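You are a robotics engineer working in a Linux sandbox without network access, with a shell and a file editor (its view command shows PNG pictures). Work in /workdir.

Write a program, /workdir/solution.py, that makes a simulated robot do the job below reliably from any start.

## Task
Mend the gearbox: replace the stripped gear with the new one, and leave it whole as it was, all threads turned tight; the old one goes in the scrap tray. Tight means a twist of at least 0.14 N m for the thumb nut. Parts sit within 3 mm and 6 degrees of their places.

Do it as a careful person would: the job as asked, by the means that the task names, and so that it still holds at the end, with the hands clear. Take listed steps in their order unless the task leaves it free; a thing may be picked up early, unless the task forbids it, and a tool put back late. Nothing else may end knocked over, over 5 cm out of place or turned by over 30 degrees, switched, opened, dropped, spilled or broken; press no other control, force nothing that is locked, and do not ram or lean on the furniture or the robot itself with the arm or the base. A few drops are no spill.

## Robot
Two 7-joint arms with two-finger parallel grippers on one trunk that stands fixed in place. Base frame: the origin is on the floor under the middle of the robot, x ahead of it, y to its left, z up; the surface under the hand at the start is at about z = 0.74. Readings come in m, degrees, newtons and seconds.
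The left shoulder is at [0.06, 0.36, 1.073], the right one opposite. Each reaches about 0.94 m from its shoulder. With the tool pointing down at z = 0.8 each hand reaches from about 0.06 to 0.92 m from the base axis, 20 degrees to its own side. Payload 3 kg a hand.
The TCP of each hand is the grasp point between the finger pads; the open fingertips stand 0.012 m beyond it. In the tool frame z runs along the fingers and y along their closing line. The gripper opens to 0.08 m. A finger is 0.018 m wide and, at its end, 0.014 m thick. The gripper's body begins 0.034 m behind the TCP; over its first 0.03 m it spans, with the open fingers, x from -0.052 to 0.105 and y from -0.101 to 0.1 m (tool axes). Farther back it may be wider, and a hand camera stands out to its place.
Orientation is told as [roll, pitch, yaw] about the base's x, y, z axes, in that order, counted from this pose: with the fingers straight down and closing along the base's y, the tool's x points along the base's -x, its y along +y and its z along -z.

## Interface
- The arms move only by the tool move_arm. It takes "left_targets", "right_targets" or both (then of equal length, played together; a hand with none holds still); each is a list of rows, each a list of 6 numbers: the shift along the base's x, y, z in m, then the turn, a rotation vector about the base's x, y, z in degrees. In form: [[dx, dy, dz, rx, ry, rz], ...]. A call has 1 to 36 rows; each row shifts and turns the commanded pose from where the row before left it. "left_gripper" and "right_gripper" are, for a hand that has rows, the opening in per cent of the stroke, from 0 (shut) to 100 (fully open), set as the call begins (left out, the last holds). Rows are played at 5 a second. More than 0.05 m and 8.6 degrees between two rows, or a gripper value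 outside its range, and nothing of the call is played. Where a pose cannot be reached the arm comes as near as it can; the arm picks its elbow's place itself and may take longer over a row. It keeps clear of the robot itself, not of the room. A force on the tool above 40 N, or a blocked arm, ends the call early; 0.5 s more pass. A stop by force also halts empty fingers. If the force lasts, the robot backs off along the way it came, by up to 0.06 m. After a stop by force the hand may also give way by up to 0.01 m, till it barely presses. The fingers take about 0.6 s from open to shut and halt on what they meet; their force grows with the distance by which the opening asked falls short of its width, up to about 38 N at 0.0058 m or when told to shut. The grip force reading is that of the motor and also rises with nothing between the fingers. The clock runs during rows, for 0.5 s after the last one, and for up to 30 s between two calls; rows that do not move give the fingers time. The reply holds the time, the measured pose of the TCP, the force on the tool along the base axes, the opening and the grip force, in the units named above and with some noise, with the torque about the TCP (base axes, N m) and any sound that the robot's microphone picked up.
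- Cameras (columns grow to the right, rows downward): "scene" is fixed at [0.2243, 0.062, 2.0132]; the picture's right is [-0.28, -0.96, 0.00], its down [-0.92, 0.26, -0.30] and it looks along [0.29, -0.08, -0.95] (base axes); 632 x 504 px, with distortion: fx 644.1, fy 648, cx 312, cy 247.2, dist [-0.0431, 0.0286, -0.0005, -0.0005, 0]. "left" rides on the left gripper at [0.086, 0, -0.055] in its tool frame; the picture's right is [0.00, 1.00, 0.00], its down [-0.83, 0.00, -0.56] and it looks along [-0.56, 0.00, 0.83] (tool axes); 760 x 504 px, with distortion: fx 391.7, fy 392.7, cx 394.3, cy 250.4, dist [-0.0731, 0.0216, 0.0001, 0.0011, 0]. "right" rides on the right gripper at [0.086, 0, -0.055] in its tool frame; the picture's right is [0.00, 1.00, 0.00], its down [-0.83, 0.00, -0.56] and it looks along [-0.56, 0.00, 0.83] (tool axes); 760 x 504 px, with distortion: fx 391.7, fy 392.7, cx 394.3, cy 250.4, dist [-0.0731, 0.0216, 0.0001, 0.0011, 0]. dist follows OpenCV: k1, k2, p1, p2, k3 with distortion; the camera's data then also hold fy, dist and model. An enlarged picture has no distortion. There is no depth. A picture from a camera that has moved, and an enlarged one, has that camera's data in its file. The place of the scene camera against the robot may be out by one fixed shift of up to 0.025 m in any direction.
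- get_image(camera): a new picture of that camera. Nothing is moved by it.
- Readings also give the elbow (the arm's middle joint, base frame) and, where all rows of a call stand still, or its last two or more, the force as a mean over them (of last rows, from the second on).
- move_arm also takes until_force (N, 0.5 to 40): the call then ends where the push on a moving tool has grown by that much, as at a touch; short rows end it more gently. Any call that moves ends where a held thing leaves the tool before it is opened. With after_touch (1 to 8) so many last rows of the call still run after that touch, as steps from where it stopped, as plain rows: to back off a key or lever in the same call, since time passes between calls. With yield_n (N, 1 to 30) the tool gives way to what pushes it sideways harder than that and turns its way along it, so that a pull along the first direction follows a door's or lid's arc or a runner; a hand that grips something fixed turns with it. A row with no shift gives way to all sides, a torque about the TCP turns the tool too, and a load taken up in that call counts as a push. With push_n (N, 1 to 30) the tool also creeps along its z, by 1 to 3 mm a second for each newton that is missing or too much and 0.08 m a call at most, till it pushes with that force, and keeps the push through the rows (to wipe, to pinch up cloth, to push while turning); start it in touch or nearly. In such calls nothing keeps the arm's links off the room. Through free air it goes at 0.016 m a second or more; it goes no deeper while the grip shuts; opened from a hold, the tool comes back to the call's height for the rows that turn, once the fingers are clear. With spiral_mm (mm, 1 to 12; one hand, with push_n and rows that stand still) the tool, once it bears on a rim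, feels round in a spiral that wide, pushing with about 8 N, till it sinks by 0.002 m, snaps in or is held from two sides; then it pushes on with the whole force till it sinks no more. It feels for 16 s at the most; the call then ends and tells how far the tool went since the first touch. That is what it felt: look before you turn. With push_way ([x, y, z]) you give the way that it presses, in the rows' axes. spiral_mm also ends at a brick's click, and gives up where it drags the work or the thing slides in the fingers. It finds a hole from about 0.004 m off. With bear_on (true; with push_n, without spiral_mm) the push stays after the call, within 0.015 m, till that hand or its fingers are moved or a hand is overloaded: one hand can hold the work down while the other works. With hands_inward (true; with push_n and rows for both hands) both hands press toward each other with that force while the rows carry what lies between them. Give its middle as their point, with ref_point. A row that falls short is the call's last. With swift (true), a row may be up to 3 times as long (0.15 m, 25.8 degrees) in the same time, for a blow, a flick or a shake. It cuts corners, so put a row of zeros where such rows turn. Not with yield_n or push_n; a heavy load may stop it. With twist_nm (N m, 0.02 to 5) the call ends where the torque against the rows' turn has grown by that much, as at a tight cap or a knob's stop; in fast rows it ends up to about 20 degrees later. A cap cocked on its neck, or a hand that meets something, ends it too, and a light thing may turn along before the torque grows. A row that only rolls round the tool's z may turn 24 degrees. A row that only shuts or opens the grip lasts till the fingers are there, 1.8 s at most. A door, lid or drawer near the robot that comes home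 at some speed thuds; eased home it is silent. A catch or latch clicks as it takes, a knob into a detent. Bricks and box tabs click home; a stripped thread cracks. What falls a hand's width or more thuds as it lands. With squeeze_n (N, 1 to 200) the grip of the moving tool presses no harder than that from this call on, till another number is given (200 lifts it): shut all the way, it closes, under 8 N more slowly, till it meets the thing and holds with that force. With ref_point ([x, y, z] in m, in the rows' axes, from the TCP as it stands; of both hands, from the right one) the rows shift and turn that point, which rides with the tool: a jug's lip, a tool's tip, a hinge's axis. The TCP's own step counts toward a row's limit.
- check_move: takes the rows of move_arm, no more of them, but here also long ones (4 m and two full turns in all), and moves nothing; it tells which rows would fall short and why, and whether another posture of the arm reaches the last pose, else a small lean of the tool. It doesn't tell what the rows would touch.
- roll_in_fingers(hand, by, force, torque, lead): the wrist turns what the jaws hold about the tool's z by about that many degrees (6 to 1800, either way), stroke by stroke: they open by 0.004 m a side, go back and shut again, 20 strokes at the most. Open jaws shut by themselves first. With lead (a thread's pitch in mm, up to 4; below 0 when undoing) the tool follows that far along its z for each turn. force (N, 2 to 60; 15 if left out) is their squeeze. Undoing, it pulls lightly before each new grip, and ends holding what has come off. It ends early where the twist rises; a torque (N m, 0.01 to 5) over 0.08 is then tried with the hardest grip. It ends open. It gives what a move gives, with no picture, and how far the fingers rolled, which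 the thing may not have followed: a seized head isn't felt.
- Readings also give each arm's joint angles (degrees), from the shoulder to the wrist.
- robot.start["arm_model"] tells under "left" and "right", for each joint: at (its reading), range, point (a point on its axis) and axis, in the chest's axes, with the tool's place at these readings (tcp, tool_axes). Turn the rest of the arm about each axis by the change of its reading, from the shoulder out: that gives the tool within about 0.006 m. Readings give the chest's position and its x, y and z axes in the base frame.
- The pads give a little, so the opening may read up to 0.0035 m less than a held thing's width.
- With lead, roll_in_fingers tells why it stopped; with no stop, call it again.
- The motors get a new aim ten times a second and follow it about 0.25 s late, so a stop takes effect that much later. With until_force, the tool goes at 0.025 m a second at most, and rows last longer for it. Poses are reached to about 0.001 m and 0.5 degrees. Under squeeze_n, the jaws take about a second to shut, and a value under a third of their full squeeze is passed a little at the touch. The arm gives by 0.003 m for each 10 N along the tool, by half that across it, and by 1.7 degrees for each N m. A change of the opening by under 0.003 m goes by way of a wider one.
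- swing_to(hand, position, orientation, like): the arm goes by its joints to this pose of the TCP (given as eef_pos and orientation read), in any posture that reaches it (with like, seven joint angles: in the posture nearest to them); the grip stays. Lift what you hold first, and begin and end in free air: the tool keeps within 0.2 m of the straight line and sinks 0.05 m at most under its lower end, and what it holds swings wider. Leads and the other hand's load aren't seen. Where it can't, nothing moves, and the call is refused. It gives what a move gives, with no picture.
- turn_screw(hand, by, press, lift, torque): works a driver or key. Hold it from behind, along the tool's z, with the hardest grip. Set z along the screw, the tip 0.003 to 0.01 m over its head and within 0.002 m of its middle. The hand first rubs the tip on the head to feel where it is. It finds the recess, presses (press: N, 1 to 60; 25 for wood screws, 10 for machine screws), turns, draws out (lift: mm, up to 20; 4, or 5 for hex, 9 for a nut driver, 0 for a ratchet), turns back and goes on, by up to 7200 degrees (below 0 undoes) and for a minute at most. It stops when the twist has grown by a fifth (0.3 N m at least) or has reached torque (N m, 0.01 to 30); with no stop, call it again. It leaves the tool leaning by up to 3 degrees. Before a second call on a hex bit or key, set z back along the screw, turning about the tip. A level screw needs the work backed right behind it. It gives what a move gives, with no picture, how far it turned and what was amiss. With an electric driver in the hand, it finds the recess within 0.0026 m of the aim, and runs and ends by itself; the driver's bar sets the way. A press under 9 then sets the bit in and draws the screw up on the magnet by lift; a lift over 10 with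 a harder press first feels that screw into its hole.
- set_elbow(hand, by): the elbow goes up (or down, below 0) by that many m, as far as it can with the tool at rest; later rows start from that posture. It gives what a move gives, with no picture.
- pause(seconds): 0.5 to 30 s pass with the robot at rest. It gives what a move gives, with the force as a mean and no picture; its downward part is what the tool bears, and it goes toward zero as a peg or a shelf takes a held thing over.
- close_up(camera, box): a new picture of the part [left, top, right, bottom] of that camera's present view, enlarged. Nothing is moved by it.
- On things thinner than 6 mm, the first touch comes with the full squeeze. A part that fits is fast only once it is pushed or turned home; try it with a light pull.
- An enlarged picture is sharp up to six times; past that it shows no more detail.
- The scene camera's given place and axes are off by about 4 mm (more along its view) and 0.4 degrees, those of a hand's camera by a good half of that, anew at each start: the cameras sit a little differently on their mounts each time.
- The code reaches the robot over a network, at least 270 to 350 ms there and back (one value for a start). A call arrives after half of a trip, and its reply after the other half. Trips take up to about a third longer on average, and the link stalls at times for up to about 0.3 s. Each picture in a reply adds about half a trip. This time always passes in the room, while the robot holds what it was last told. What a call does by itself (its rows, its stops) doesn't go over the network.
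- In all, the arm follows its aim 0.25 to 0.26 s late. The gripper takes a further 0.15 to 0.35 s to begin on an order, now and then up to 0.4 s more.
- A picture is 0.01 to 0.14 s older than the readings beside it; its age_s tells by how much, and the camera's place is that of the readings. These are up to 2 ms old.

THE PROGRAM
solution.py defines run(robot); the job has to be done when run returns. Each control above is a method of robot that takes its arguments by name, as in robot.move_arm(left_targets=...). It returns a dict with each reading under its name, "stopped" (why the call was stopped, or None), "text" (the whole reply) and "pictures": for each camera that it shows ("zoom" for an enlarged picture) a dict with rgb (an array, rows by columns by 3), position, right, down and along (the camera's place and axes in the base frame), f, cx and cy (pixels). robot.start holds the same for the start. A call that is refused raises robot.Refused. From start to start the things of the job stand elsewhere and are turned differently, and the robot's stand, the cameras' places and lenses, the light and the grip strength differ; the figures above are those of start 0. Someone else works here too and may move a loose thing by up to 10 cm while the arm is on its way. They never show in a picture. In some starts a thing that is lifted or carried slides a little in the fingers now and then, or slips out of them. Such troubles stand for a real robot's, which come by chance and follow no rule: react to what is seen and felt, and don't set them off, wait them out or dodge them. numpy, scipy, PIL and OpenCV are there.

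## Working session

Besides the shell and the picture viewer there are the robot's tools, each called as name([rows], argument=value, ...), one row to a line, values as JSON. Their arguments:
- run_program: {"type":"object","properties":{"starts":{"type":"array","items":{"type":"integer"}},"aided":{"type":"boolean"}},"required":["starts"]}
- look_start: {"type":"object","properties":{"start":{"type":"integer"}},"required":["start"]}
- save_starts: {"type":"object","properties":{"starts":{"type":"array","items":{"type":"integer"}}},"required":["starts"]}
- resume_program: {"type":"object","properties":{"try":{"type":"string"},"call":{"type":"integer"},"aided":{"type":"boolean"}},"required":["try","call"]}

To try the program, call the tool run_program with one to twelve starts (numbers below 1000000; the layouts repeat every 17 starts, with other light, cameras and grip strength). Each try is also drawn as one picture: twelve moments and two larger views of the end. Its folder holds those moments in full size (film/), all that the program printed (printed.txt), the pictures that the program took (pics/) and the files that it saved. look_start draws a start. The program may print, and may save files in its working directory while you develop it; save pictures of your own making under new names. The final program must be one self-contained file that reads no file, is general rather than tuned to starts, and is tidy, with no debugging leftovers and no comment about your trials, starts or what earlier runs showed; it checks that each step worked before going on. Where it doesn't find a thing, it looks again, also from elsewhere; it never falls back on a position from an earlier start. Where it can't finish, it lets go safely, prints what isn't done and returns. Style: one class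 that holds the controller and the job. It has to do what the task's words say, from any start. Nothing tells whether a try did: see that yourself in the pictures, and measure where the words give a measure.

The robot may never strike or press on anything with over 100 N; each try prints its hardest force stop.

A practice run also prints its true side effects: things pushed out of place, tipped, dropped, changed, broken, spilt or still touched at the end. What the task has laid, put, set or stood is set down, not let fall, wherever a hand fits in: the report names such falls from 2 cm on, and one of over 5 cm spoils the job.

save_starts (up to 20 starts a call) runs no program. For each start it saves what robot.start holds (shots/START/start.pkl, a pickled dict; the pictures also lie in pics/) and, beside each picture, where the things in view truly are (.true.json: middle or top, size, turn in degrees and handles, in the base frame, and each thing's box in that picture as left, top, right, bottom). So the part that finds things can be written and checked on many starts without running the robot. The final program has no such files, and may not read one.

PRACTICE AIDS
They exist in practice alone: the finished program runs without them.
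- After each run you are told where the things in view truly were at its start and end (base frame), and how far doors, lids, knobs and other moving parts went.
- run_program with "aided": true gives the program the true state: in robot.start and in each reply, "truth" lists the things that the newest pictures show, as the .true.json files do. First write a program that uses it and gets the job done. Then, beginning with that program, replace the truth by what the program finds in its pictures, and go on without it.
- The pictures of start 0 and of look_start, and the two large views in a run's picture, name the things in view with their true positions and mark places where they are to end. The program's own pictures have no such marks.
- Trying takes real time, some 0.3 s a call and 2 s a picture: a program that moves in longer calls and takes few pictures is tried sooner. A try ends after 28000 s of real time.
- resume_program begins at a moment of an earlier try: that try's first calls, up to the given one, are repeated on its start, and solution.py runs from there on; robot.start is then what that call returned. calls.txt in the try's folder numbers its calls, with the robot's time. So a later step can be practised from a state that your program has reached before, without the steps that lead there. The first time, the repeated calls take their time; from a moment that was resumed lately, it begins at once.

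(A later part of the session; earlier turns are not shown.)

```bash
cd /workdir && sed -n 1,370p src/c_job.py
```

```text
class Mender:
    """Drives the two arms, one at a time, and does the job with them.

    A step that goes wrong raises RuntimeError; bring() then makes things safe, looks again and retries.
    """

    def __init__(self, robot):
        self.robot, self.reply, self.hand = robot, robot.start, 'right'
        self.offsets = {hand: np.zeros(3) for hand in HANDS}
        self.mounts = {hand: np.eye(4) for hand in HANDS}
        self.boxes, self.tray, self.horn_turn = {}, None, 0.0
        self.map_frame = self.cells = self.ground = self.bare = None
        self.held = self.grasp = None
        self.parts = [Record(name=name, form=form, seat=frame([u, 0, seat * MM]), tip=tip * MM,
                             pose=None, gap=0.0, place='table' if form is NEW_GEAR else 'seat')
                      for name, form, u, seat, tip in PARTS]

    # ------------------------------------------------------------ readings

    def ask(self, control, **arguments):
        self.reply = getattr(self.robot, control)(**arguments)

    def read(self, name):
        return np.array(self.reply[f'{self.hand}_{name}'])

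    @property
    def box(self):
        """The gearbox frame as the working hand's camera has measured it."""
        return self.boxes[self.hand]

    @property
    def table(self):
        return self.box[2, 3]

    @property
    def side(self):
        return 1 if self.hand == 'right' else -1

    def tcp(self):
        """The tool's pose, brought into agreement with the place of its camera."""
        axes = Rotation.from_euler('xyz', self.read('orientation'), degrees=True).as_matrix() @ TOOL_DOWN
        return frame(self.read('eef_pos') + self.offsets[self.hand], axes)

    def look(self):
        self.ask('pause', seconds=0.5)
        view = make_view(self.robot.get_image(camera=self.hand)['pictures'][self.hand], self.mounts[self.hand])
        self.offsets[self.hand] += view.given[:3, 3] - carry(self.tcp(), CAMERA_AT)
        view.blind = finger_mask(view, self.tcp(), self.read('grip_width'))
        dev_look(self, view)  #DEV
        return view

    # ------------------------------------------------------------ what the arms can reach

    def shoulder(self, hand):
        return np.array(self.reply['chest position']) + self.robot.start['arm_model'][hand]['point'][0]

    def spare_reach(self, hand, places):
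        """How much farther out than these places the hand could be, pointing down."""
        offset = np.asarray(places) - self.shoulder(hand)
        limit = np.sqrt(np.maximum(ARM_LENGTH ** 2 - (offset[..., 2] + WRIST_ABOVE) ** 2, 0)) + WRIST_BEHIND
        return limit - np.hypot(offset[..., 0], offset[..., 1])

    def bearing(self, places):
        offset = np.asarray(places) - self.shoulder(self.hand)
        return np.degrees(np.arctan2(offset[..., 1], offset[..., 0]))

    def drawn_in(self, pose):
        """The pose, drawn toward the shoulder as far as it takes to reach it with ease."""
        short = max(0.02 - self.spare_reach(self.hand, pose[:3, 3]), 0)
        return shifted(pose, -short * turn('z', self.bearing(pose[:3, 3]))[:, 0])

    def spin(self, places=None, yaw=None):
        """The wrist's turn from the middle of its range, anticlockwise from above: now, or at places with a yaw."""
        model, now = self.robot.start['arm_model'][self.hand], self.tcp()
        spin = np.sign(model['axis'][-1][2]) * (self.read('joint angles')[-1] - np.mean(model['range'][-1]))
        if places is None:
            return spin
        return wrap(spin + yaw - heading(now) - self.bearing(places) + self.bearing(now[:3, 3]))

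    def best_hand(self, *places):
        """The hand with most reach to spare at all these places, and how much."""
        spare = {hand: self.spare_reach(hand, places).min() for hand in HANDS}
        hand = max(HANDS, key=lambda hand: min(spare[hand], 0.06) + 0.02 * (hand == self.hand and spare[hand] > 0.02))
        return hand, spare[hand]

    # ------------------------------------------------------------ moves

    def move(self, rows, opening=None, **options):
        """Play rows with the working hand; returns why they were stopped, or None."""
        if opening is not None:
            options[f'{self.hand}_gripper'] = float(np.clip(100 * opening / STROKE, 0, 100))
        for first in range(0, len(rows), 36):
            self.ask('move_arm', **{f'{self.hand}_targets': np.array(rows[first:first + 36], float).tolist()}, **options)
            if self.held and (self.read('grip_width') < 5 * MM or self.read('grip_force') < 5):
                part, self.held = self.held, None
                part.pose, part.place = self.tcp() @ self.grasp, 'lost'
                raise RuntimeError(f'the {part.name} slipped out of the fingers')
            if self.reply['stopped']:
                return self.reply['stopped']
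        return None

    def swing(self, start, spin, goal):
        """The hand's turn from a start with this spin to the goal, the way round that the wrist's range allows."""
        return self.spin(goal[:3, 3], heading(goal)) - spin + self.bearing(goal[:3, 3]) - self.bearing(start[:3, 3])

    def rows_to(self, goals, step):
        rows, start, spin = [], self.tcp(), self.spin()
        for goal in goals:
            yaw = self.swing(start, spin, goal)
            lean = Rotation.from_matrix(turn('z', -yaw) @ goal[:3, :3] @ start[:3, :3].T).as_rotvec(degrees=True)
            shift = goal[:3, 3] - start[:3, 3]
            count = int(max(np.linalg.norm(shift) / step, np.hypot(yaw, np.linalg.norm(lean)) / 8.2)) + 1
            turns = [Rotation.from_euler('z', yaw * share, degrees=True) * Rotation.from_rotvec(lean * share, degrees=True)
                     for share in np.linspace(0, 1, count + 1)]
            rows += [[*shift / count, *(after * before.inv()).as_rotvec(degrees=True)] for before, after in zip(turns, turns[1:])]
            start, spin = goal, self.spin(goal[:3, 3], heading(goal))
        return rows

    def go(self, *goals, opening=None, step=0.035):
        stopped = self.move(self.rows_to(goals, step), opening)
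        miss = np.linalg.norm((self.tcp() - goals[-1])[:3, 3])
        if stopped or miss > 0.02:
            raise RuntimeError(f'the {self.hand} hand did not arrive ({stopped or "out of reach"})')

    def steady(self, goal, within=0.6 * MM):
        """Correct the last millimetres; a small miss only in part, as every move ends with a little scatter."""
        for _ in range(3):
            now = self.tcp()
            miss = (goal - now)[:3, 3]
            log('steady', miss * 1e3, wrap(heading(now) - heading(goal)), _)  #DEV
            if np.hypot(*miss[:2]) < within and abs(miss[2]) < 2 * within and abs(wrap(heading(now) - heading(goal))) < 1:
                break
            aim = shifted(goal, -np.clip(0.4 * miss, -0.8 * MM, 0.8 * MM))
            self.go(shifted(aim, UP * 5 * MM), aim, step=6 * MM)

    def travel(self, goal, opening=None):
        """Up, across and down to the goal."""
        now = self.tcp()
        level = self.table + TRAVEL_HEIGHT
        if apart(now, goal) < 0.04 and min(now[2, 3], goal[2, 3]) > level - 0.01 or (
                apart(now, goal) < 5 * MM and abs(wrap(heading(now) - heading(goal))) < 5):
            return self.go(goal, opening=opening)
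        if now[2, 3] < level - 0.01:
            self.go(raised(now, level))
        return self.go(*([raised(goal, level)] if goal[2, 3] < level else []), goal, opening=opening)

    def feel(self, z, force, step=3 * MM):
        """Go straight up or down to the level z; returns whether that force stopped the hand."""
        rise = z - self.tcp()[2, 3]
        count = int(abs(rise) / step) + 1
        return bool(self.move([[0, 0, rise / count, 0, 0, 0]] * count, until_force=force))

    def roll(self, angle, rise=None, **options):
        """Turn about the vertical, by default rising as a nut would; returns why it was stopped, or None."""
        count = int(abs(angle) / 23.5) + 1
        rise = THREAD_PITCH * angle / 360 if rise is None else rise
        return self.move([[0, 0, rise / count, 0, 0, angle / count]] * count, **options)

    def rest(self):
        """Take the working hand out of the way."""
        goal = tool_pose(self.shoulder(self.hand) + [0.42, -0.06 * self.side, -0.05], 0.0)
        if apart(self.tcp(), goal) > 0.02:
            self.travel(goal) if self.hand in self.boxes else self.go(goal)

    def use(self, hand):
        if hand != self.hand:
            self.rest()
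            self.hand = hand

    # ------------------------------------------------------------ the survey

    def spot_gearbox(self):
        """A first, rough gearbox frame: from the pictures of the start, else from new ones."""
        for camera in ('scene', *HANDS):
            box = find_gearbox(make_view(self.robot.start['pictures'][camera]), TABLE_ABOUT)
            if box is not None:
                return box
        for hand in HANDS:
            self.hand = hand
            self.rest()
        box = find_gearbox(self.overview(), TABLE_ABOUT)
        for hand in HANDS:
            self.hand = hand
            for ahead, inward in ((0.40, 0.20), (0.52, 0.28), (0.45, -0.05)):
                if box is None:
                    self.go(tool_pose(self.shoulder(hand) + [ahead, inward * self.side, 0.0], 0.0))
                    box = find_gearbox(self.look(), TABLE_ABOUT)
            self.rest()
        if box is None:
            raise RuntimeError('the gearbox is nowhere to be seen')
        return box

    def overview(self):
        return make_view(self.robot.get_image(camera='scene')['pictures']['scene'])

    def look_from(self, u, v, z, yaw, pitch=0.0):
        """A picture from a pose given in the gearbox frame; at yaw 0 the camera is on the robot's side."""
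        self.travel(self.drawn_in(tool_pose(carry(self.box, [u, v, z]), heading(self.box) + 90 + yaw, pitch)), STROKE)
        return self.look()

    def calibrate(self):
        """Measure the gearbox, and how the working hand's camera sits, from all round; returns the pictures."""
        side = self.side
        views = [self.look_from(0.22 * side, -0.19, 0.31, 0)]
        box = find_gearbox(views[0], self.table)
        self.boxes[self.hand] = self.box if box is None else box
        stations = [(0.06, -0.06, 0.16, 0, -22), (0.085, -0.005, 0.17, 0, 0), (0.085, 0.0, 0.15, 90, 0),
                    (0.085, -0.005, 0.17, 179, 0)]
        for _ in range(3):
            views += [self.look_from(u * side, v, z, yaw * side, pitch) for u, v, z, yaw, pitch in stations]
            marks = [mark for view in views for mark in landmarks(view, self.box)]
            if len(marks) >= 6:
                self.mounts[self.hand], self.boxes[self.hand], misses = adjust(marks, self.box)
                log('calibrated', self.hand, self.mounts[self.hand][:3, 3] * 1e3, self.box[:3, 3] * 1e3, heading(self.box), misses * 1e3)  #DEV
                for view in views:
                    view.pose = view.given @ self.mounts[self.hand]
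                good = [mark for mark, miss in zip(marks, misses) if miss < 0.7 * MM]
                phases = [np.exp(1j * np.radians(HORN_DOTS * mark[4])) for mark in good if mark[4] is not None]
                if len(good) >= 8 and len({id(mark[0]) for mark in good}) >= 4 and phases:
                    self.horn_turn = np.degrees(np.angle(sum(phases))) / HORN_DOTS
                    return views
            stations = [(u - 0.02, v + 0.005, z + 0.015, yaw, pitch) for u, v, z, yaw, pitch in stations]
        raise RuntimeError(f'the {self.hand} camera could not measure the gearbox')

    def survey(self):
        """Measure the gearbox, find the tray and the new gear, and map the free table."""
        box = self.spot_gearbox()
        self.boxes = dict.fromkeys(HANDS, box)
        views = []
        for hand in HANDS:
            self.use(hand)
            views += self.calibrate()
            self.boxes.update({other: self.box for other in HANDS[HANDS.index(hand):]})
        for part in self.parts[:-1]:
            part.pose = self.box @ part.seat
        self.draw_map(views)
        gear, best = self.parts[-1], FOUND
        for extra in ((), (0.2, 0.0, 0.3, 90), (0.0, -0.1, 0.3, 0), (0.1, 0.03, 0.3, 179)):
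            views = [self.look_from(*extra)] if extra else views
            for view in views:
                if self.tray is None:
                    self.tray = find_tray(view, self.table)
                if best < 0.55:
                    pose, merit = find_part(view, NEW_GEAR, self.box, 0.36, self.open_table(gear))
                    if merit > best:
                        gear.pose, best = pose, merit
            if self.tray is not None and gear.pose is not None:
                self.clear_on_map(self.within(self.tray, 0.075, 0.063) | self.within(gear.pose, 0.05))
                dev_map(self, 'survey')  #DEV
                return
        raise RuntimeError('the scrap tray or the new gear is nowhere to be seen')

    # ------------------------------------------------------------ the map of the table

    def draw_map(self, views):
        rows, columns = np.indices(MAP_SIZE)
        local = np.stack([columns, rows, 0 * rows], -1) * MAP_CELL + [*MAP_CORNER, 0]
        self.map_frame, self.cells = self.box, carry(self.box, local)
        self.bare = np.zeros(MAP_SIZE, bool)
        for view in views:
            pixels = project(view, self.cells)
            seen = in_sight(view, pixels) & (sample(bare_table(view).astype(np.float32), pixels) > 0.5)
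            from_front = view.pose[:3, 2] @ self.box[:3, 1] > 0.3
            self.bare |= seen & (from_front | (local[..., 1] > -0.08))
        self.clear_on_map(self.within(self.box, 0.14, 0.055))

    def clear_on_map(self, cells):
        """Count these cells as table, and guess the height of all that is left: beyond the front edge, none."""
        self.bare |= cells
        top = np.zeros(MAP_SIZE, np.uint8)
        cv2.fillConvexPoly(top, cv2.convexHull(np.argwhere(self.bare)[:, ::-1].astype(np.int32)), 1)
        in_front = (np.cumsum(top, axis=0) == 0) & top.any(axis=0)
        fringe = cv2.dilate(in_front.astype(np.uint8), np.ones((5, 1), np.uint8)) > 0
        depth = cv2.distanceTransform((~self.bare & ~fringe).astype(np.uint8), cv2.DIST_L2, 3) * MAP_CELL
        self.ground = np.minimum(0.03 + 2 * depth, 0.12) * (depth > 1.2 * MAP_CELL)

    def within(self, pose, length, width=None):
        """The cells in a rectangle of this half length and half width, or in a circle."""
        local = np.abs(carry(np.linalg.inv(pose), self.cells))
        if width is None:
            return np.hypot(local[..., 0], local[..., 1]) < length
        return (local[..., 0] < length) & (local[..., 1] < width)

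    def cell_of(self, places):
        index = np.rint((carry(np.linalg.inv(self.map_frame), places)[..., :2] - MAP_CORNER) / MAP_CELL).astype(int)
        return np.clip(index[..., 1], 0, MAP_SIZE[0] - 1), np.clip(index[..., 0], 0, MAP_SIZE[1] - 1)

    def on_map(self, grid, places):
        return grid[self.cell_of(places)]

    def relief(self, without):
        """The height of all that stands on the table, but for one part."""
        things = [(self.within(self.box, 0.132, 0.014), 0.008), (self.within(self.box, 0.108, 0.040), 0.032),
                  (self.within(self.box, 0.040, 0.007), 0.072)]
        things += [(self.within(self.box @ frame([u, 0, 0]), 0.009), 0.085) for u in (-POST, POST)]
        if self.tray is not None:
            things.append((self.within(self.tray, 0.057, 0.045), TRAY_RIM))
        for part in self.parts:
            if part is not without and part.pose is not None and part.place != 'lost':
                size = part.form.block[:2] + 2 * MM if part.form is BRIDGE else [part.form.radius + 2 * MM]
                things.append((self.within(part.pose, *size), part.pose[2, 3] + part.form.height - self.table))
        return np.max([self.ground] + [cells * height for cells, height in things], axis=0)

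    def crowding(self, heights, places, yaw, opening):
        """For a TCP at each place: how far the hand would cut into things, summed over its underside."""
        points = places[:, None] + carry(tool_pose([0, 0, 0], yaw), hand_underside(opening))
        heights = self.on_map(heights, points)
        return (np.maximum(heights + 6 * MM - (points[..., 2] - self.table), 0) * (heights > 0)).sum(1)

    def open_table(self, part):
        """A test of places: could the part stand there, on the table and not where another thing is known to be?"""
        table = cv2.morphologyEx(self.bare.astype(np.uint8), cv2.MORPH_CLOSE, np.ones((27, 27), np.uint8)) > 0
        table &= ~self.within(self.box, 0.11, 0.04)
        for other in self.parts:
            if other is not part and other.place == 'table' and other.form is part.form:
                table &= ~self.within(other.pose, 0.015)
        return lambda places: self.on_map(table, places)

    def best_yaw(self, part, place, yaws=None):
        """The hand's yaw that leaves most room round a part at this place."""
        yaws = heading(self.box) + np.arange(0, 360, 10.0) if yaws is None else np.array(yaws)
        heights, spins = self.relief(part), np.abs(self.spin(place, yaws))
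        costs = [self.crowding(heights, place[None], yaw, self.opening_for(part))[0] for yaw in yaws]
        return yaws[np.argmin(costs + spins * 1e-5 + 100 * (spins > SPIN_LIMIT - 10))]

    def room(self, part, yaw):
        """For each cell: the bare table that would be left all round the part, standing there with this heading."""
        free = self.bare & (self.relief(part) == 0)
        room = cv2.distanceTransform(free.astype(np.uint8), cv2.DIST_L2, 5) * MAP_CELL - part.form.radius
        if part.form is not BRIDGE:
            return room
        spine = lattice([-0.09, 0.09], [0, 0], 0.015) @ turn('z', yaw).T
        return np.min([self.on_map(room, self.cells + point) for point in spine], axis=0)

    def effort(self, part, place):
        """For each cell: the length of the way to this place, where a stretch over other things counts manifold."""
        reach = self.spare_reach(self.hand, self.cells + UP * 0.08)
        toll = (1 + 8 * np.clip(1 - self.room(part, heading(self.box)) / 0.015, 0, 1) + 50 * (reach < 0.01)) * MAP_CELL
        effort = np.full(MAP_SIZE, 1e3)
        effort[self.cell_of(place)] = 0
        cross, square = (cv2.getStructuringElement(kind, (3, 3)) for kind in (cv2.MORPH_CROSS, cv2.MORPH_RECT))
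        for _ in range(max(MAP_SIZE)):
            effort = np.min([effort, cv2.erode(effort, cross) + toll, cv2.erode(effort, square) + 1.4 * toll], axis=0)
        return effort

    def route(self, part, start, end):
        """Places a centimetre or so apart, along the way of least effort."""
        effort, cells = np.pad(self.effort(part, end), 1, constant_values=np.inf), [self.cell_of(start)]
        lengths = np.maximum(np.hypot(*np.indices((3, 3)) - 1), 1)
        while cells[-1] != self.cell_of(end):
            row, column = cells[-1]
            slopes = (effort[row:row + 3, column:column + 3] - effort[row + 1, column + 1]) / lengths
            down, along = np.unravel_index(slopes.argmin(), (3, 3))
            cells.append((row + down - 1, column + along - 1))
        places = gaussian_filter1d(self.cells[tuple(np.transpose(cells))], 2, axis=0, mode='nearest')
        return np.vstack([start, places[2:-2:2], end])

    def free_spot(self, part, hands):
        """A tool pose to lay the held part down at, with room all round and in reach of these hands."""
        heights, places = self.relief(part), self.cells[::2, ::2].reshape(-1, 3) + UP * part.form.grip
        places = places[np.min([self.spare_reach(hand, places) for hand in hands], axis=0) > 0.03]
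        places = places[np.abs(carry(np.linalg.inv(self.box), places)[:, 0]) < 0.36]
        efforts = self.on_map(self.effort(part, carry(self.box, part.seat[:3, 3])), places)
        best, least = None, 10.0
        for yaw in heading(self.box) + np.arange(0, 360, 30.0):
            laid = heading(tool_pose([0, 0, 0], yaw) @ self.grasp)
            if not len(places) or part.form is BRIDGE and abs(wrap(laid - heading(self.box))) > 65:
                continue
```

```bash
cd /workdir && sed -n 371,740p src/c_job.py
```

```text
            gaps, spins = self.on_map(self.room(part, laid), places), np.abs(self.spin(places, yaw))
            costs = (0.6 * efforts + spins * 3e-4 + 12 * np.maximum(0.04 - gaps, 0)
                     + 100 * ((gaps < 0.012) | (spins > SPIN_LIMIT - 20)))
            order = np.argsort(costs)[:400]
            costs = costs[order] + 50 * self.crowding(heights, places[order], yaw, self.opening_for(part))
            if costs.min() < least:
                best, least = tool_pose(places[order[costs.argmin()]], yaw), costs.min()
        if best is None:
            raise RuntimeError(f'there is no room on the table for the {part.name}')
        log('spot', part.name, carry(np.linalg.inv(self.box), best[:3, 3]) * 1e3, heading(best), least)  #DEV
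        return best

    # ------------------------------------------------------------ finding loose things again

    def look_at(self, place, yaw, height=TRAVEL_HEIGHT):
        """A picture with this place near its middle."""
        pose = raised(tool_pose(place, yaw), self.table + height)
        self.travel(self.drawn_in(pose @ frame([0.025 + 0.4 * (height - TRAVEL_HEIGHT), 0, 0])), None if self.held else STROKE)
        return self.look()

    def viewpoints(self, place, yaw):
        """Pictures of a place: from close by, then from higher up and from other sides."""
        yield self.look_at(place, yaw)
        middle = yaw - self.spin(place, yaw)
        for height, by in ((0.24, 0), (0.24, 100), (0.24, -100)):
            yield self.look_at(place, middle + by, height)

    def locate(self, part):
        """Find a part on the table anew."""
        near = frame([*part.pose[:2, 3], self.table], turn('z', heading(part.pose)))
        place = near[:3, 3] + UP * part.form.grip
        for count, view in enumerate(self.viewpoints(place, self.grip_yaw(part, near))):
            for reach in (0.008, 0.25 if count else 0.13):
                pose, merit = find_part(view, part.form, near, reach, self.open_table(part))
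                log('locate', part.name, count, reach, merit, (pose - near)[:2, 3] * 1e3)  #DEV
                if merit > FOUND:
                    part.pose, part.place = pose, 'table'
                    return
        raise RuntimeError(f'the {part.name} is nowhere to be seen')

    def locate_tray(self):
        place = self.tray[:3, 3]
        for view in self.viewpoints(place, heading(self.box) + 90 + 90 * self.side):
            tray = find_tray(view, self.table)
            if tray is not None:
                log('tray', (tray - self.tray)[:2, 3] * 1e3)  #DEV
                self.tray = tray
                return
        raise RuntimeError('the scrap tray is nowhere to be seen')

    # ------------------------------------------------------------ gripping and laying down

    def opening_for(self, part):
        return part.form.width + 14 * MM

    def grip_yaw(self, part, pose):
        yaws = heading(pose) + np.array([0.0, 180.0]) if part.form is BRIDGE else None
        return self.best_yaw(part, pose[:3, 3] + UP * part.form.grip, yaws)

    def over(self, part, pose, yaw):
        """The tool pose for gripping the part at this pose."""
        return tool_pose(pose[:3, 3] + UP * part.form.grip, yaw)

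    def hover(self, part, goal):
        """Bring the open fingers just above the part, or its pin, and look."""
        top = max(goal[2, 3] - part.form.grip + part.form.height, self.table + part.tip * (part.place in ('seat', 'pin')))
        self.travel(raised(goal, top + FINGERTIP + 10 * MM), self.opening_for(part))
        return self.look()

    def straddle(self, goal):
        """Lower the open fingers round a part."""
        self.steady(raised(goal, self.tcp()[2, 3]), 0.9 * MM)
        if self.feel(goal[2, 3], 4, 4 * MM) and self.tcp()[2, 3] > goal[2, 3] + 3 * MM:
            raise RuntimeError('the fingers met something on their way down')
        self.steady(goal)

    def shut(self, part, squeeze=30):
        for _ in range(3):
            if not self.move(np.zeros((1, 6)), 0.0, squeeze_n=squeeze):
                break
            self.move([[0, 0, 1.5 * MM, 0, 0, 0]], self.opening_for(part))
        if abs(self.read('grip_width') - part.form.width) > 2.5 * MM or self.read('grip_force') < 10:
            raise RuntimeError(f'the fingers did not close on the {part.name}')

    def take(self, part):
        """Shut the fingers on the part and note how it lies in them."""
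        self.shut(part)
        self.grasp = np.linalg.inv(self.tcp()) @ part.pose
        self.grasp[1, 3] = 0.0
        if part.form is BRIDGE:
            self.grasp[:3, :3] = TOOL_DOWN @ turn('z', 180 * (self.grasp[0, 0] > 0))
        self.held = part
        dev_held(self, 'took')  #DEV

    def measure_grasp(self):
        """Look whether the held part has slid in the fingers."""
        view, form = self.look(), self.held.form
        nominal = frame([*self.grasp[:2, 3], form.grip], self.grasp[:3, :3])
        self.grasp = shifted(nominal, UP * slide_in_hand(view, form, self.tcp() @ nominal))
        log('slide', self.held.name, (self.grasp[2, 3] - form.grip) * 1e3)  #DEV

    def release(self, place):
        part, self.held = self.held, None
        part.pose, part.place = self.tcp() @ self.grasp, place
        self.move(np.zeros((1, 6)), self.opening_for(part))

    def rise(self):
        now = self.tcp()
        if now[2, 3] < self.table + TRAVEL_HEIGHT - 0.01:
            self.go(raised(now, self.table + TRAVEL_HEIGHT), step=0.025)

    def clear_level(self, heights, pose):
        """The lowest level of the TCP at which the hand clears everything, and the held part does even if it slides."""
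        form = self.held.form
        hand, load = carry(pose, hand_underside(form.width)), carry(pose @ self.grasp, hull(form, 5 * MM))
        needs = (self.on_map(heights, hand) + 8 * MM - hand[:, 2],
                 np.maximum(self.on_map(heights, load) + form.slack + 4 * MM, CARRY_HEIGHT) - load[:, 2])
        return pose[2, 3] + self.table + max(need.max() for need in needs)

    def convey(self, goal):
        """Carry the held part to above the goal: low over the table, and round other things where it can."""
        now, heights = self.tcp(), self.relief(self.held)
        places = self.route(self.held, now[:3, 3], goal[:3, 3])
        shares = np.cumsum(0.05 + (self.on_map(heights, places) == 0))
        shares = (shares - shares[0]) / (shares[-1] - shares[0])
        yaw = self.swing(now, self.spin(), goal)
        poses = [frame(place, turn('z', yaw * share) @ now[:3, :3]) for place, share in zip(places, shares)]
        levels = maximum_filter1d([self.clear_level(heights, pose) for pose in poses], 5)
        poses = [raised(pose, level) for pose, level in zip(poses, levels)]
        dev_convey(self, poses)  #DEV
        self.go(*poses[:-1:2], raised(goal, levels[-1]), step=0.03)

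    def lay(self, goal, place):
        """Set the held part down with the tool at the goal."""
        part, floor = self.held, goal[2, 3] - self.held.form.grip
        self.convey(goal)
        dev_held(self, 'lay')  #DEV
        touched = self.feel(floor + self.grasp[2, 3] - 8 * MM, 2.5, 2.5 * MM)
        if self.tcp()[2, 3] - self.grasp[2, 3] > floor + 4 * MM:
            self.measure_grasp()
        gap = self.tcp()[2, 3] - self.grasp[2, 3] - floor
        log('lay', part.name, gap * 1e3)  #DEV
        if not touched or gap > 6 * MM:
            self.bare &= ~self.within(goal, 0.03)
            raise RuntimeError(f'the {part.name} did not come to stand on the {place}')
        self.release(place)
        self.rise()

    def use_hand_for(self, part, target):
        """Work with a hand that reaches the part and, if there is one, its target too."""
        grip_at = part.pose[:3, 3] + UP * part.form.grip
        hand, spare = self.best_hand(grip_at, target + UP * part.form.grip)
        self.use(hand if spare > 0 else self.best_hand(grip_at)[0])

    def pick_up(self, part, target):
        """Find a part on the table and grip it."""
        self.use_hand_for(part, target)
        self.locate(part)
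        self.use_hand_for(part, target)
        yaw = self.grip_yaw(part, part.pose)
        view = self.hover(part, self.over(part, part.pose, yaw))
        pose, share = settle(view, part.form, raised(part.pose, self.table), 4 * MM)
        log('refine', part.name, share, (pose - part.pose)[:2, 3] * 1e3)  #DEV
        if share < 0.35:
            raise RuntimeError(f'the {part.name} is no longer under the hand')
        if part.form is HORN:
            dots, _ = horn_dots(view, pose)
            pose = frame(dots[:3, 3], turn('z', heading(pose) + wrap(heading(dots) - heading(pose), 360 / HORN_DOTS)))
        if part.form is BRIDGE:
            yaw += wrap(heading(pose) - yaw, 180)
        part.pose = pose
        self.straddle(self.over(part, pose, yaw))
        self.take(part)

    # ------------------------------------------------------------ taking apart

    def take_off(self, part, target):
        """Grip a part on the gearbox and draw it off its pin."""
        self.use_hand_for(part, target)
        part.pose = shifted(self.box @ part.seat, UP * part.gap)
        if part.form is HORN:
            part.pose = frame(part.pose[:3, 3], turn('z', self.horn_turn))
        goal = self.over(part, part.pose, heading(self.box) + 90 + 90 * self.side)
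        self.hover(part, goal)
        self.straddle(goal)
        if part.form is NUT:
            self.unscrew(part, goal)
        else:
            self.take(part)
            clear = self.table + part.tip + part.form.grip + 5 * MM
            for _ in range(4):
                if not self.feel(clear, 20 if part.form is HORN else 10, 4 * MM):
                    break
                self.steady(raised(goal, self.tcp()[2, 3]))
            else:
                raise RuntimeError(f'the {part.name} does not come off')

    def wind(self, nut, goal, spin):
        """With open fingers, turn the wrist to this spin and centre the hand on the nut again."""
        self.move(np.zeros((1, 6)), nut.form.width + 12 * MM)
        self.roll(spin - self.spin(), rise=goal[2, 3] - self.tcp()[2, 3])
        self.steady(tool_pose(goal[:3, 3], heading(self.tcp())), 1.2 * MM)

    def unscrew(self, nut, goal):
        """Turn the nut stroke by stroke till a light pull lifts it."""
        for stroke in range(20):
            self.wind(nut, goal, -SPIN_LIMIT)
            self.shut(nut, 38)
            self.roll(2 * SPIN_LIMIT)
            if (stroke + 1) * 2 * SPIN_LIMIT / 360 * THREAD_PITCH < THREAD_LENGTH:
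                continue
            nut.pose = shifted(self.box @ nut.seat, UP * (THREAD_LENGTH + 0.5 * MM))
            self.take(nut)
            if not self.feel(goal[2, 3] + 8 * MM, 5, 1.5 * MM):
                return
            self.held = None
        raise RuntimeError(f'the {nut.name} does not come off')

    # ------------------------------------------------------------ putting together

    def aim(self, part):
        """The tool pose that puts the held part upright on its seat."""
        seat = self.box @ part.seat
        yaw = heading(self.box) + 90 + 90 * self.side
        offset = heading(self.tcp() @ self.grasp) - heading(self.tcp())
        if part.form is BRIDGE:
            yaw = heading(seat) - offset
        if part.form is NUT:
            yaw += SPIN_LIMIT - self.spin(seat[:3, 3], yaw)
        if part.form is HORN:
            yaws = self.horn_turn - offset + 360 / HORN_DOTS * np.array([0, 1, -1, 2, -2])
            yaw = yaws[np.argmax(np.abs(self.spin(seat[:3, 3], yaws)) < SPIN_LIMIT)]
        return frame(seat[:3, 3], turn('z', yaw + offset)) @ np.linalg.inv(self.grasp)

    def thread_on(self, part, rest_at):
        """Lower the held part over its pin till it is rest_at above its seat; returns the tool pose for the seat."""
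        entry = part.tip - part.seat[2, 3]
        self.convey(self.aim(part))
        self.measure_grasp()
        goal = self.aim(part)
        self.steady(shifted(goal, UP * (entry + 4 * MM)), 0.4 * MM)
        for attempt in range(5):
            self.feel(goal[2, 3] + rest_at - 2.5 * MM, 5)
            gap = self.tcp()[2, 3] - goal[2, 3]
            log('thread_on', part.name, attempt, gap * 1e3, (self.tcp() - goal)[:2, 3] * 1e3)  #DEV
            if gap < rest_at + 2 * MM:
                return goal
            if gap > entry - (5 if part.form is BRIDGE else 2.5) * MM or attempt % 2:
                self.move(np.zeros((3, 6)), push_n=8, spiral_mm=4, push_way=[0, 0, -1])
            else:
                swing = 1.0 if part.form is BRIDGE else 6.0
                self.move([[0, 0, 0, 0, 0, swing * way] for way in (1, 1, 1, -1, -1, -1, -1, -1, -1, 1, 1, 1)],
                          push_n=5, push_way=[0, 0, -1])
        if gap > entry - 3 * MM:
            raise RuntimeError(f'the {part.name} does not go onto its pin')
        return goal

    def put_on(self, part):
        """Put the held part on its seat and make it fast."""
        if part.form is NUT:
            self.screw_down(part, self.thread_on(part, THREAD_LENGTH))
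        else:
            goal = self.thread_on(part, 5 * MM if part.form is HORN else 0.0)
            if part.form is HORN:
                self.feel(goal[2, 3] - 6 * MM, 14, 1.5 * MM)
            self.release('pin')
        self.press_home(part)

    def press_home(self, part):
        """Press on the part's top with the fingertips, and feel from its height whether it is on its seat."""
        seat = self.box @ part.seat
        level = seat[2, 3] + part.form.height + FINGERTIP
        above = max(level, self.tcp()[2, 3] - part.form.grip + part.form.height + FINGERTIP) + 7 * MM
        goal = tool_pose([*seat[:2, 3], above], heading(self.tcp()))
        self.go(goal, step=0.015)
        self.move(np.zeros((2, 6)), 8 * MM if part.tip > part.seat[2, 3] + part.form.height else 2 * MM)
        self.feel(level - 5 * MM, 14 if part.form is HORN else 4, 2 * MM)
        gap = self.tcp()[2, 3] - level
        log('press_home', part.name, gap * 1e3)  #DEV
        self.rise()
        part.gap, part.pose = max(gap, 0.0), shifted(seat, UP * gap)
        part.place = 'lost' if gap < -3 * MM else 'pin' if gap > 2 * MM else 'seat'
        if part.place != 'seat':
            raise RuntimeError(f'the {part.name} is not on its seat')

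    def screw_down(self, nut, goal):
        """Run the nut down its stud and turn it tight."""
        self.move(np.zeros((2, 6)), push_n=3, push_way=[0, 0, -1])
        self.held, nut.place, nut.pose = None, 'pin', self.box @ nut.seat
        goal = self.over(nut, nut.pose, 0.0)
        for _ in range(16):
            stiff = self.roll(-SPIN_LIMIT - self.spin(), twist_nm=0.15) or self.read('torque')[2] > 0.1
            if self.spin() < 70 - SPIN_LIMIT:
                self.wind(nut, goal, SPIN_LIMIT - 80 * bool(stiff))
                self.shut(nut, 38)
            if stiff and self.tighten() > TIGHT_ENOUGH:
                return self.move(np.zeros((1, 6)), self.opening_for(nut))
        raise RuntimeError(f'the {nut.name} does not turn tight')

    def tighten(self):
        """Turn on in small steps till the twist is enough; returns the most that two steps running have shown."""
        most, last = 0.0, 0.0
        for _ in range(16):
            self.roll(-4.0)
            torque = self.read('torque')[2]
            most, last = max(most, (last + torque) / 2), torque
            if most > TIGHT_AIM:
                break
        log('tighten', most)  #DEV
        return most

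    # ------------------------------------------------------------ the job

    def step_toward(self, part, place):
        """One step that brings the part nearer to its place: 'table', 'tray' or 'seat'."""
        if self.held is not part:
            if place == 'tray':
                self.use(self.best_hand(self.tray[:3, 3])[0])
                self.locate_tray()
            target = (self.tray if place == 'tray' else self.box @ part.seat)[:3, 3]
            self.take_off(part, target) if part.place in ('seat', 'pin') else self.pick_up(part, target)
        if place == 'tray':
            target = self.tray[:3, 3] + UP * (TRAY_FLOOR + part.form.grip)
            if self.spare_reach(self.hand, target) > 0:
                return self.lay(tool_pose(target, self.best_yaw(part, target)), 'tray')
        if place == 'seat':
            goal = self.aim(part)
            if self.spare_reach(self.hand, goal[:3, 3]) > 0 and abs(self.spin(goal[:3, 3], heading(goal))) < SPIN_LIMIT + 5:
                return self.put_on(part)
        return self.lay(self.free_spot(part, [self.hand] if place == 'table' else HANDS), 'table')

    def make_safe(self):
        """After a trouble: open empty fingers a little and draw the hand up."""
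        if not self.held:
            self.move(np.zeros((1, 6)), self.read('grip_width') + 10 * MM)
        self.rise()

    def bring(self, part, place):
        troubles = 0
        while part.place != place or self.held:
            try:
                log('==', part.name, part.place, '->', place)  #DEV
                self.step_toward(part, place)
            except RuntimeError as trouble:
                print(f'{trouble}; trying again')
                log('TROUBLE', trouble)  #DEV
                troubles += 1
                if troubles > 5:
                    raise
                self.make_safe()

    def mend(self):
        *others, old_gear, new_gear = self.parts
        steps = [(part, 'table') for part in others] + [(old_gear, 'tray')]
        steps += [(part, 'seat') for part in [new_gear] + others[::-1]]
        try:
            self.survey()
            while steps:
                self.bring(*steps[0])
                steps.pop(0)
            print('The gearbox is mended.')
        except (RuntimeError, self.robot.Refused) as trouble:
            print(f'Stopped: {trouble}. Not done:', ', '.join(f'{part.name} to the {place}' for part, place in steps))
        self.rest()


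def run(robot):
    robot = dev_wrap(robot)  #DEV
    Mender(robot).mend()
    dev_end(robot)  #DEV
```

```bash
cd /workdir && cat dev/hooks.py dev/drop.py dev/v.py dev/mont.py dev/hand.py; ls runs; ls runs/018_start0
```

```text
# ---------------------------------------------------------------- development hooks
import pickle, re, time, traceback
np.set_printoptions(precision=2, suppress=True, linewidth=200)
LOG = open('log.txt', 'w')
DEV = Record(n=0, truth={}, robot=None, ctx={}, m=None)


def log(*a):
    LOG.write(' '.join(f'{x:.2f}' if isinstance(x, (float, np.floating)) else str(x) for x in a) + '\n'); LOG.flush()


class Proxy:
    def __init__(s, robot):
        s.r, s.start, s.Refused = robot, robot.start, robot.Refused

    def __getattr__(s, name):
        def call(**k):
            DEV.n += 1
            try:
                r = getattr(s.r, name)(**k)
            except Exception as e:
                log(DEV.n, name, 'REFUSED', e); DEV.n -= 1; raise
            if 'truth' in r and r.get('pictures'):
                T = r['truth']; DEV.truth = T['things'] if isinstance(T, dict) else T
            DEV.last = r
            m = DEV.m
            if name in ('get_image',) or m is None or m.hand not in m.boxes: return r
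            h = m.hand; I = np.linalg.inv(m.box)
            txt = [l for l in r['text'].split('\n') if not l.startswith(('left_', 'right_', 'chest', 'time_s', 'left joints', 'right joints', 'truth', 'stops so', 'stopped'))]
            opt = ' '.join(f'{a.split("_")[-1 if "grip" in a else 0]}={b:.3g}' for a, b in k.items() if isinstance(b, (int, float)))
            log(f"  {DEV.n} {r['time_s']} {h[0]}{len(k.get(h + '_targets', []))} {opt}", np.round(carry(I, r[h + '_eef_pos'] + m.offsets[h]) * 1e3, 1), f"y{r[h + '_orientation'][2]} j{r[h + '_joint angles'][-1]:.0f}",
                f"F{np.round(I[:3, :3] @ r[h + '_contact_force']).astype(int)} T{r[h + '_torque'][2]} w{r[h + '_grip_width'] * 1e3:.1f} g{r[h + '_grip_force']:.0f}", str(r['stopped'] or '').replace('the force on the tool', 'F').replace('stopped in ', '')[:150], *txt)
            return r
        return call


def dev_wrap(robot):
    init = Mender.__init__
    def hooked(self, r):
        init(self, r); DEV.m = self
    Mender.__init__ = hooked
    return Proxy(robot)


def true_of(m, part, near):
    key = {'horn': 'round horn', 'right nut': 'thumb nut', 'left nut': 'thumb nut', 'bridge': 'red bridge', 'sleeve': 'spacer sleeve'}.get(part.name, part.name)
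    c = [t for t in DEV.truth if t['name'] == key and 'centre' in t]
    return min(c, key=lambda t: np.linalg.norm(t['centre'] - near)) if c else None


def dev_look(m, view):
    import sys
    why = [f.name for f in traceback.extract_stack() if f.name in ('calibrate', 'locate', 'locate_tray', 'seat_gap', 'take_off', 'pick_up', 'thread_on', 'survey', 'dev_held', 'lay', 'search', 'rescue', 'flip', 'dev_drop')]
    P = DEV.last['pictures'][m.hand]
    cv2.imwrite(f'v{DEV.n:04d}.jpg', P['rgb'][:, :, ::-1], [cv2.IMWRITE_JPEG_QUALITY, 96, cv2.IMWRITE_JPEG_SAMPLING_FACTOR, cv2.IMWRITE_JPEG_SAMPLING_FACTOR_444])
    DEV.ctx[DEV.n] = dict(why=why[-1] if why else '', P={k: v for k, v in P.items() if k != 'rgb'}, mount=m.mounts[m.hand], hand=m.hand, tcp=m.tcp(), width=float(m.read('grip_width')),
                          box=m.boxes.get(m.hand), held=m.held and m.held.name, grasp=None if m.grasp is None else m.grasp.copy(), truth=DEV.truth,
                          parts={p.name: (p.place, p.pose) for p in m.parts}, offset=m.offsets[m.hand].copy(), part=getattr(DEV, 'part', None))
    pickle.dump(DEV.ctx, open('ctx.pkl', 'wb'))
    log(f'  {DEV.n} look', why[-1:], 'offset', m.offsets[m.hand] * 1e3)
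    if m.held:
        p = m.tcp() @ m.grasp; c = carry(p, UP * m.held.form.height / 2); t = true_of(m, m.held, c)
        if t: log('    TRUE in hand', m.held.name, m.tcp()[:3, :3].T @ (t['centre'] - c + m.offsets[m.hand]) * 1e3, 'tilt', t['tilt'], 'yaw', round(wrap(t['yaw'] - heading(p))))


def dev_held(m, tag):
    if m.held and tag in DEV_LOOKS:
        keep = m.offsets[m.hand].copy(); log('  #', tag); m.look(); DEV.ctx[DEV.n]['tag'] = tag; m.offsets[m.hand] = keep


def dev_convey(m, poses):
    log('convey', ' '.join(str(np.round(carry(np.linalg.inv(m.box), p[:3, 3]) * 1e3).astype(int)).replace(' ', ',').replace(',,', ',').replace(',,', ',').replace('[,', '[') for p in poses[::4] + poses[-1:]))


def dev_map(m, name):
    h = m.relief(None); im = np.dstack([m.bare * 90, np.clip(h * 2000, 0, 255), (h > 0) * 120]).astype(np.uint8)[::-1]
    cv2.imwrite(f'map_{name}.png', cv2.resize(im, None, fx=3, fy=3, interpolation=cv2.INTER_NEAREST))


def dev_end(robot):
    log('cpu', time.process_time())


DEV_LOOKS = ()
_step = Mender.step_toward
def _named(self, part, place):
    DEV.part = part.name
    return _step(self, part, place)
Mender.step_toward = _named

# ---- experiment: let each part fall on its way off the gearbox, look from all round, and go on
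RNG = np.random.default_rng(int(time.time() * 1000) % 100000)
class Dropped(Exception): pass
_cv = dev_convey
def dev_convey(m, poses):
    _cv(m, poses)
    dev_drop(m, poses)
def dev_drop(m, poses):
    part = m.held
    k = int(RNG.integers(0, 6))
    m.go(*poses[:k + 1], step=0.03)
    m.held = None
    at = carry(np.linalg.inv(m.box), m.tcp()[:3, 3]) * 1e3
    m.move(m.rows_to(poses[k + 1:k + 9:2], 0.03), float(m.read('grip_width')) + 4 * MM)
    m.rise()
    place = poses[min(k + 3, len(poses) - 1)][:3, 3]
    part.place = 'lost'
    for yaw, height in ((heading(m.box) + 90 + 90 * m.side, 0.26),):
        m.look_at(place, yaw, height)
    t = true_of(m, part, place)
    if t is None:
        log('DROP', part.name, at, 'not in view'); raise Dropped
    c = np.array(t['centre'])
    log('DROP', part.name, at, '->', carry(np.linalg.inv(m.box), c) * 1e3, 'tilt', t['tilt'], 'foot', round(t['foot_top_z'][0] * 1e3 - 740), m.reply['text'].count('thud'))
    mid = heading(m.tcp()) - m.spin()
    for by in (0, 110, -110):
        m.look_at(c, mid + by, 0.15); DEV.ctx[DEV.n]['tag'] = 'drop'; DEV.ctx[DEV.n]['true'] = t
    part.pose = frame([*c[:2], t['foot_top_z'][0]], turn('z', t['yaw']))
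    raise Dropped
def bring(self, part, place):
    if place == 'seat': raise RuntimeError('end of experiment')
    try:
        self.step_toward(part, 'table')
    except Dropped:
        part.place = 'table'
    except RuntimeError as e:
        log('TROUBLE', e); self.held = None; self.make_safe(); part.place = 'lost'
Mender.bring = bring
import sys,pickle,glob,json,time
exec(''.join(open(f).read() for f in sorted(glob.glob('/workdir/src/[ab]_*.py'))))
np.set_printoptions(precision=2,suppress=True,linewidth=170)
def load(f,mount=np.eye(4)):
    P,r=pickle.load(open(f'/workdir/runs/{f}.pkl','rb')); v=make_view(P,mount); v.rgb=P['rgb']; v.r=r
    for h in HANDS:
        if np.linalg.norm(np.array(r[h+'_eef_pos'])-P['position'])<.11:
            v.tcp=tcp(r,h); v.tcp[:3,3]+=v.given[:3,3]-carry(v.tcp,CAMERA_AT); v.blind=finger_mask(v,v.tcp,r[h+'_grip_width'])
    return v
def tcp(r,h): return frame(r[h+'_eef_pos'],Rotation.from_euler('xyz',r[h+'_orientation'],degrees=True).as_matrix()@TOOL_DOWN)
def small(x): return frame(np.array(x[:3])*1e-3,Rotation.from_rotvec(x[3:6],degrees=True).as_matrix())
def truebox(i):
    for c in ['scene','left','right']:
        for t in json.load(open(f'/workdir/shots/{i%17}/pics/000_{c}.true.json'))['things']:
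            if t['name']=='red bridge': return frame(t['centre'][:2]+[.74],turn('z',-102.6))
def draw(v,form,pose,size=300,others=(),label='',span=None):
    c=project(v,carry(pose,[0,0,form.height/2])); s=pixels_per_metre(v,pose[:3,3])*(span or (form.radius*1.25+.006 if form.block is None else .115))
    k=size/2/s; A=np.array([[k,0,size/2-k*c[0]],[0,k,size/2-k*c[1]]])
    im=cv2.warpAffine(np.ascontiguousarray(v.rgb[:,:,::-1]),A,(size,size),flags=cv2.INTER_CUBIC)
    im=np.clip(im*(110/max(im.mean(),30)),0,255).astype(np.uint8)
    p,_,_=outline(v,form,pose,others)
    for q in project(v,carry(pose,p))@A[:,:2].T+A[:,2]: cv2.circle(im,(int(q[0]*16),int(q[1]*16)),18,(0,255,0) if form.colour!='green' else (255,0,255),-1,cv2.LINE_AA,4)
    cv2.putText(im,label,(3,14),0,.42,(0,255,255),1); return im
def sheet(ims,cols,name='m'):
    ims=list(ims)
    while len(ims)%cols: ims.append(ims[0]*0)
    cv2.imwrite(f'/workdir/pics/{name}.png',np.vstack([np.hstack(ims[i:i+cols]) for i in range(0,len(ims),cols)]))
NAMES={'horn': 'round horn', 'right nut': 'thumb nut', 'left nut': 'thumb nut', 'bridge': 'red bridge', 'sleeve': 'spacer sleeve'}
FORM={p[0]:p[1] for p in PARTS}
def ctx(run): return pickle.load(open(f'/workdir/runs/{run}/ctx.pkl','rb'))
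def cview(run,n,c):
    P=dict(c['P']); P['rgb']=cv2.imread(f'/workdir/runs/{run}/v{n:04d}.jpg')[:,:,::-1].copy()
    v=make_view(P,c['mount']); v.rgb=P['rgb']; v.blind=finger_mask(v,c['tcp'],c['width']); return v
def ctrue(c,name,near):
    T=[t for t in c['truth'] if t['name']==NAMES.get(name,name) and 'centre' in t]
    return min(T,key=lambda t:np.linalg.norm(np.array(t['centre'])-near)) if T else None
import sys,cv2,numpy as np,glob,os
# usage: mont.py run cols scale names...
run=sys.argv[1]
if run=='last': run=sorted(glob.glob('/workdir/runs/*'))[-1]
cols=int(sys.argv[2]); sc=float(sys.argv[3])
fs=[]
for n in sys.argv[4:]:
    fs+=sorted(glob.glob(os.path.join(run,n if n.endswith(('.png','.jpg')) else n+'.png')))
ims=[]
for f in fs:
    im=cv2.imread(f); k=min(760/im.shape[1],504/im.shape[0])*sc
    im=cv2.resize(im,None,fx=k,fy=k,interpolation=cv2.INTER_AREA)
    c=np.zeros((int(504*sc)+1,int(760*sc)+1,3),np.uint8); c[:im.shape[0],:im.shape[1]]=im
    cv2.putText(c,os.path.basename(f)[:-4],(4,16),0,0.55,(0,255,255),2); ims.append(c)
while len(ims)%cols: ims.append(ims[0]*0)
cv2.imwrite('/workdir/pics/m.png',np.vstack([np.hstack(ims[i:i+cols]) for i in range(0,len(ims),cols)]))

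def run(robot):
    robot = dev_wrap(robot); m = Mender(robot)
    def to(hand, pos, R, opening=None):
        m.hand = hand; now = m.tcp()
        rv = Rotation.from_matrix(R @ now[:3, :3].T).as_rotvec(degrees=True); d = np.array(pos) - now[:3, 3]
        n = int(max(np.linalg.norm(d) / .03, np.linalg.norm(rv) / 8)) + 1
        st = m.move([[*d / n, *rv / n]] * n, opening)
        t = m.tcp()
        print(hand, 'miss', (t[:3, 3] - pos) * 1e3, np.degrees(Rotation.from_matrix(R @ t[:3, :3].T).magnitude()).round(1), m.read('joint angles'), st, [l for l in m.reply['text'].split('\n') if not l.startswith(('left', 'right', 'chest', 'time', 'stop'))])
    def shot(name, hand):
        robot.pause(seconds=.5); P = robot.get_image(camera=hand)['pictures'][hand]
        cv2.imwrite(name + '.png', P['rgb'][:, :, ::-1])
        m.hand = 'right'; a = m.tcp(); m.hand = 'left'; b = m.tcp()
        pickle.dump((P, a, b), open(name + '.pkl', 'wb'))
    to('right', [.5, -.12, 1.0], TOOL_DOWN, .035)
    L = turn('x', -56) @ turn('z', 90) @ TOOL_DOWN
    to('left', [.5, .22, 1.05], turn('z', 90) @ TOOL_DOWN, .08)
    to('left', [.5, .18, 1.0], turn('x', -90) @ turn('z', 90) @ TOOL_DOWN, .08)
    shot('h0', 'left')
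    to('left', [.5, .18, 1.05], turn('x', -124) @ turn('z', 90) @ TOOL_DOWN, .08)
    shot('h1', 'left')
    to('left', [.5, .18, 1.05], turn('x', -90) @ turn('z', 90) @ TOOL_DOWN, .08)
    to('right', [.5, -.12, 1.0], turn('z', 90) @ TOOL_DOWN, .035)
    shot('h2', 'left')
    to('right', [.5, -.12, 1.0], TOOL_DOWN, .035)
    R = turn('x', 90) @ TOOL_DOWN
    to('right', [.5, -.08, .95], R, .035)
    to('left', [.5, .08, .95], turn('x', -90) @ turn('z', 90) @ TOOL_DOWN, .021)
    shot('h3', 'left')
    for y in (.04, .015, .005, 0, -.004):
        to('right', [.5, -y, .95], R); to('left', [.5, y, .95], turn('x', -90) @ turn('z', 90) @ TOOL_DOWN)
    shot('h4', 'left'); shot('h5', 'right')
002_start0
003_start0
004_start0
005_start0
006_start0
007_start0
008_start0
009_start0
010_start0
011_start0
012_start0
012_start14
012_start3
012_start4
012_start5
012_start9
013_start0
013_start2
013_start9
014_start9
015_start0
015_start1
015_start10
015_start2
015_start3
015_start4
015_start5
015_start6
016_start3
017_start0
017_start1
017_start10
017_start11
017_start12
017_start13
017_start14
017_start15
017_start16
017_start4
017_start7
017_start8
018_start0
calls.txt
film
film.png
h0.pkl
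h0.png
h1.pkl
h1.png
h2.pkl
h2.png
h3.pkl
h3.png
h4.pkl
h4.png
h5.pkl
h5.png
log.txt
pics
printed.txt
solution.py
```

```bash
cd /workdir && python dev/mont.py runs/018_start0 2 0.9 h0 h1 h2 h3 h4 h5 && cat runs/018_start0/printed.txt
```

```text
right miss [ 1.5 -1.   0.1] 0.3 [ 15.2  -2.8  13.2 133.    0.5  49.7  28.2] None []
left miss [-0.4 -0.8 -0.2] 0.1 [ -1.3 -14.   18.4 136.6   5.2  56.9 103.8] None []
left miss [ 0.8 -0.1  1.1] 0.5 [  0.7  10.   -4.6 140.5  87.4  92.6  29.3] None []
left miss [ 0.6  0.  -1.2] 0.8 [ -4.8  22.6  -0.5 137.1  97.8 123.3  24.3] None []
left miss [-1.1  1.4 -0.5] 0.6 [ -0.9   2.9  -3.3 141.7  87.1  92.9  35.2] None []
right miss [-0.8  1.1 -0.4] 0.4 [ 17.4  -2.8  11.3 133.1   0.8  49.7 -62.2] None []
right miss [0.5 0.1 0.1] 0.2 [ 15.   -2.8  13.6 133.1   0.7  49.6  28.3] None []
right miss [ 0.2 -0.8  0.6] 0.4 [  6.6  18.4   3.5 137.4  99.   85.1 -66.6] None []
left miss [-1.8 -0.5 -1.9] 0.3 [  6.4  18.6   4.  137.4  98.6  84.6  23.6] None []
right miss [ 1.  -1.1 -1.4] 0.4 [  9.3  20.    6.1 135.1 102.6  82.1 -66.3] None []
left miss [1.3 0.9 2.8] 0.4 [  9.   19.2   6.7 135.4 102.7  81.4  24.5] None []
right miss [0.8 0.4 0.2] 0.3 [ 11.2  20.3   8.  134.  105.9  79.2 -66. ] None []
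left miss [ 0.3 -0.4 -1.5] 0.4 [ 10.6  20.8   8.4 134.  106.   79.8  23.2] None []
right miss [-0.2 -0.8  0. ] 0.3 [ 11.6  21.    8.5 133.4 106.4  79.2 -66. ] None []
left miss [ 0.4  0.2 -0.3] 0.4 [ 11.3  21.    9.  133.5 107.   79.   23.4] None []
right miss [-0.9  0.5 -0.5] 0.4 [ 12.1  21.2   8.9 133.1 107.1  78.7 -66.1] None []
left miss [ 0.4 -0.6  0.3] 0.4 [ 11.7  21.1   9.3 132.8 106.8  78.2  23.8] None []
right miss [-1.1  0.6 -0.3] 0.4 [ 12.5  21.1   9.2 133.  108.   78.  -66.7] None []
left miss [ 0.5 -0.3 -0.7] 0.4 [ 12.   21.4   9.5 132.5 107.2  77.9  23.7] None []
```

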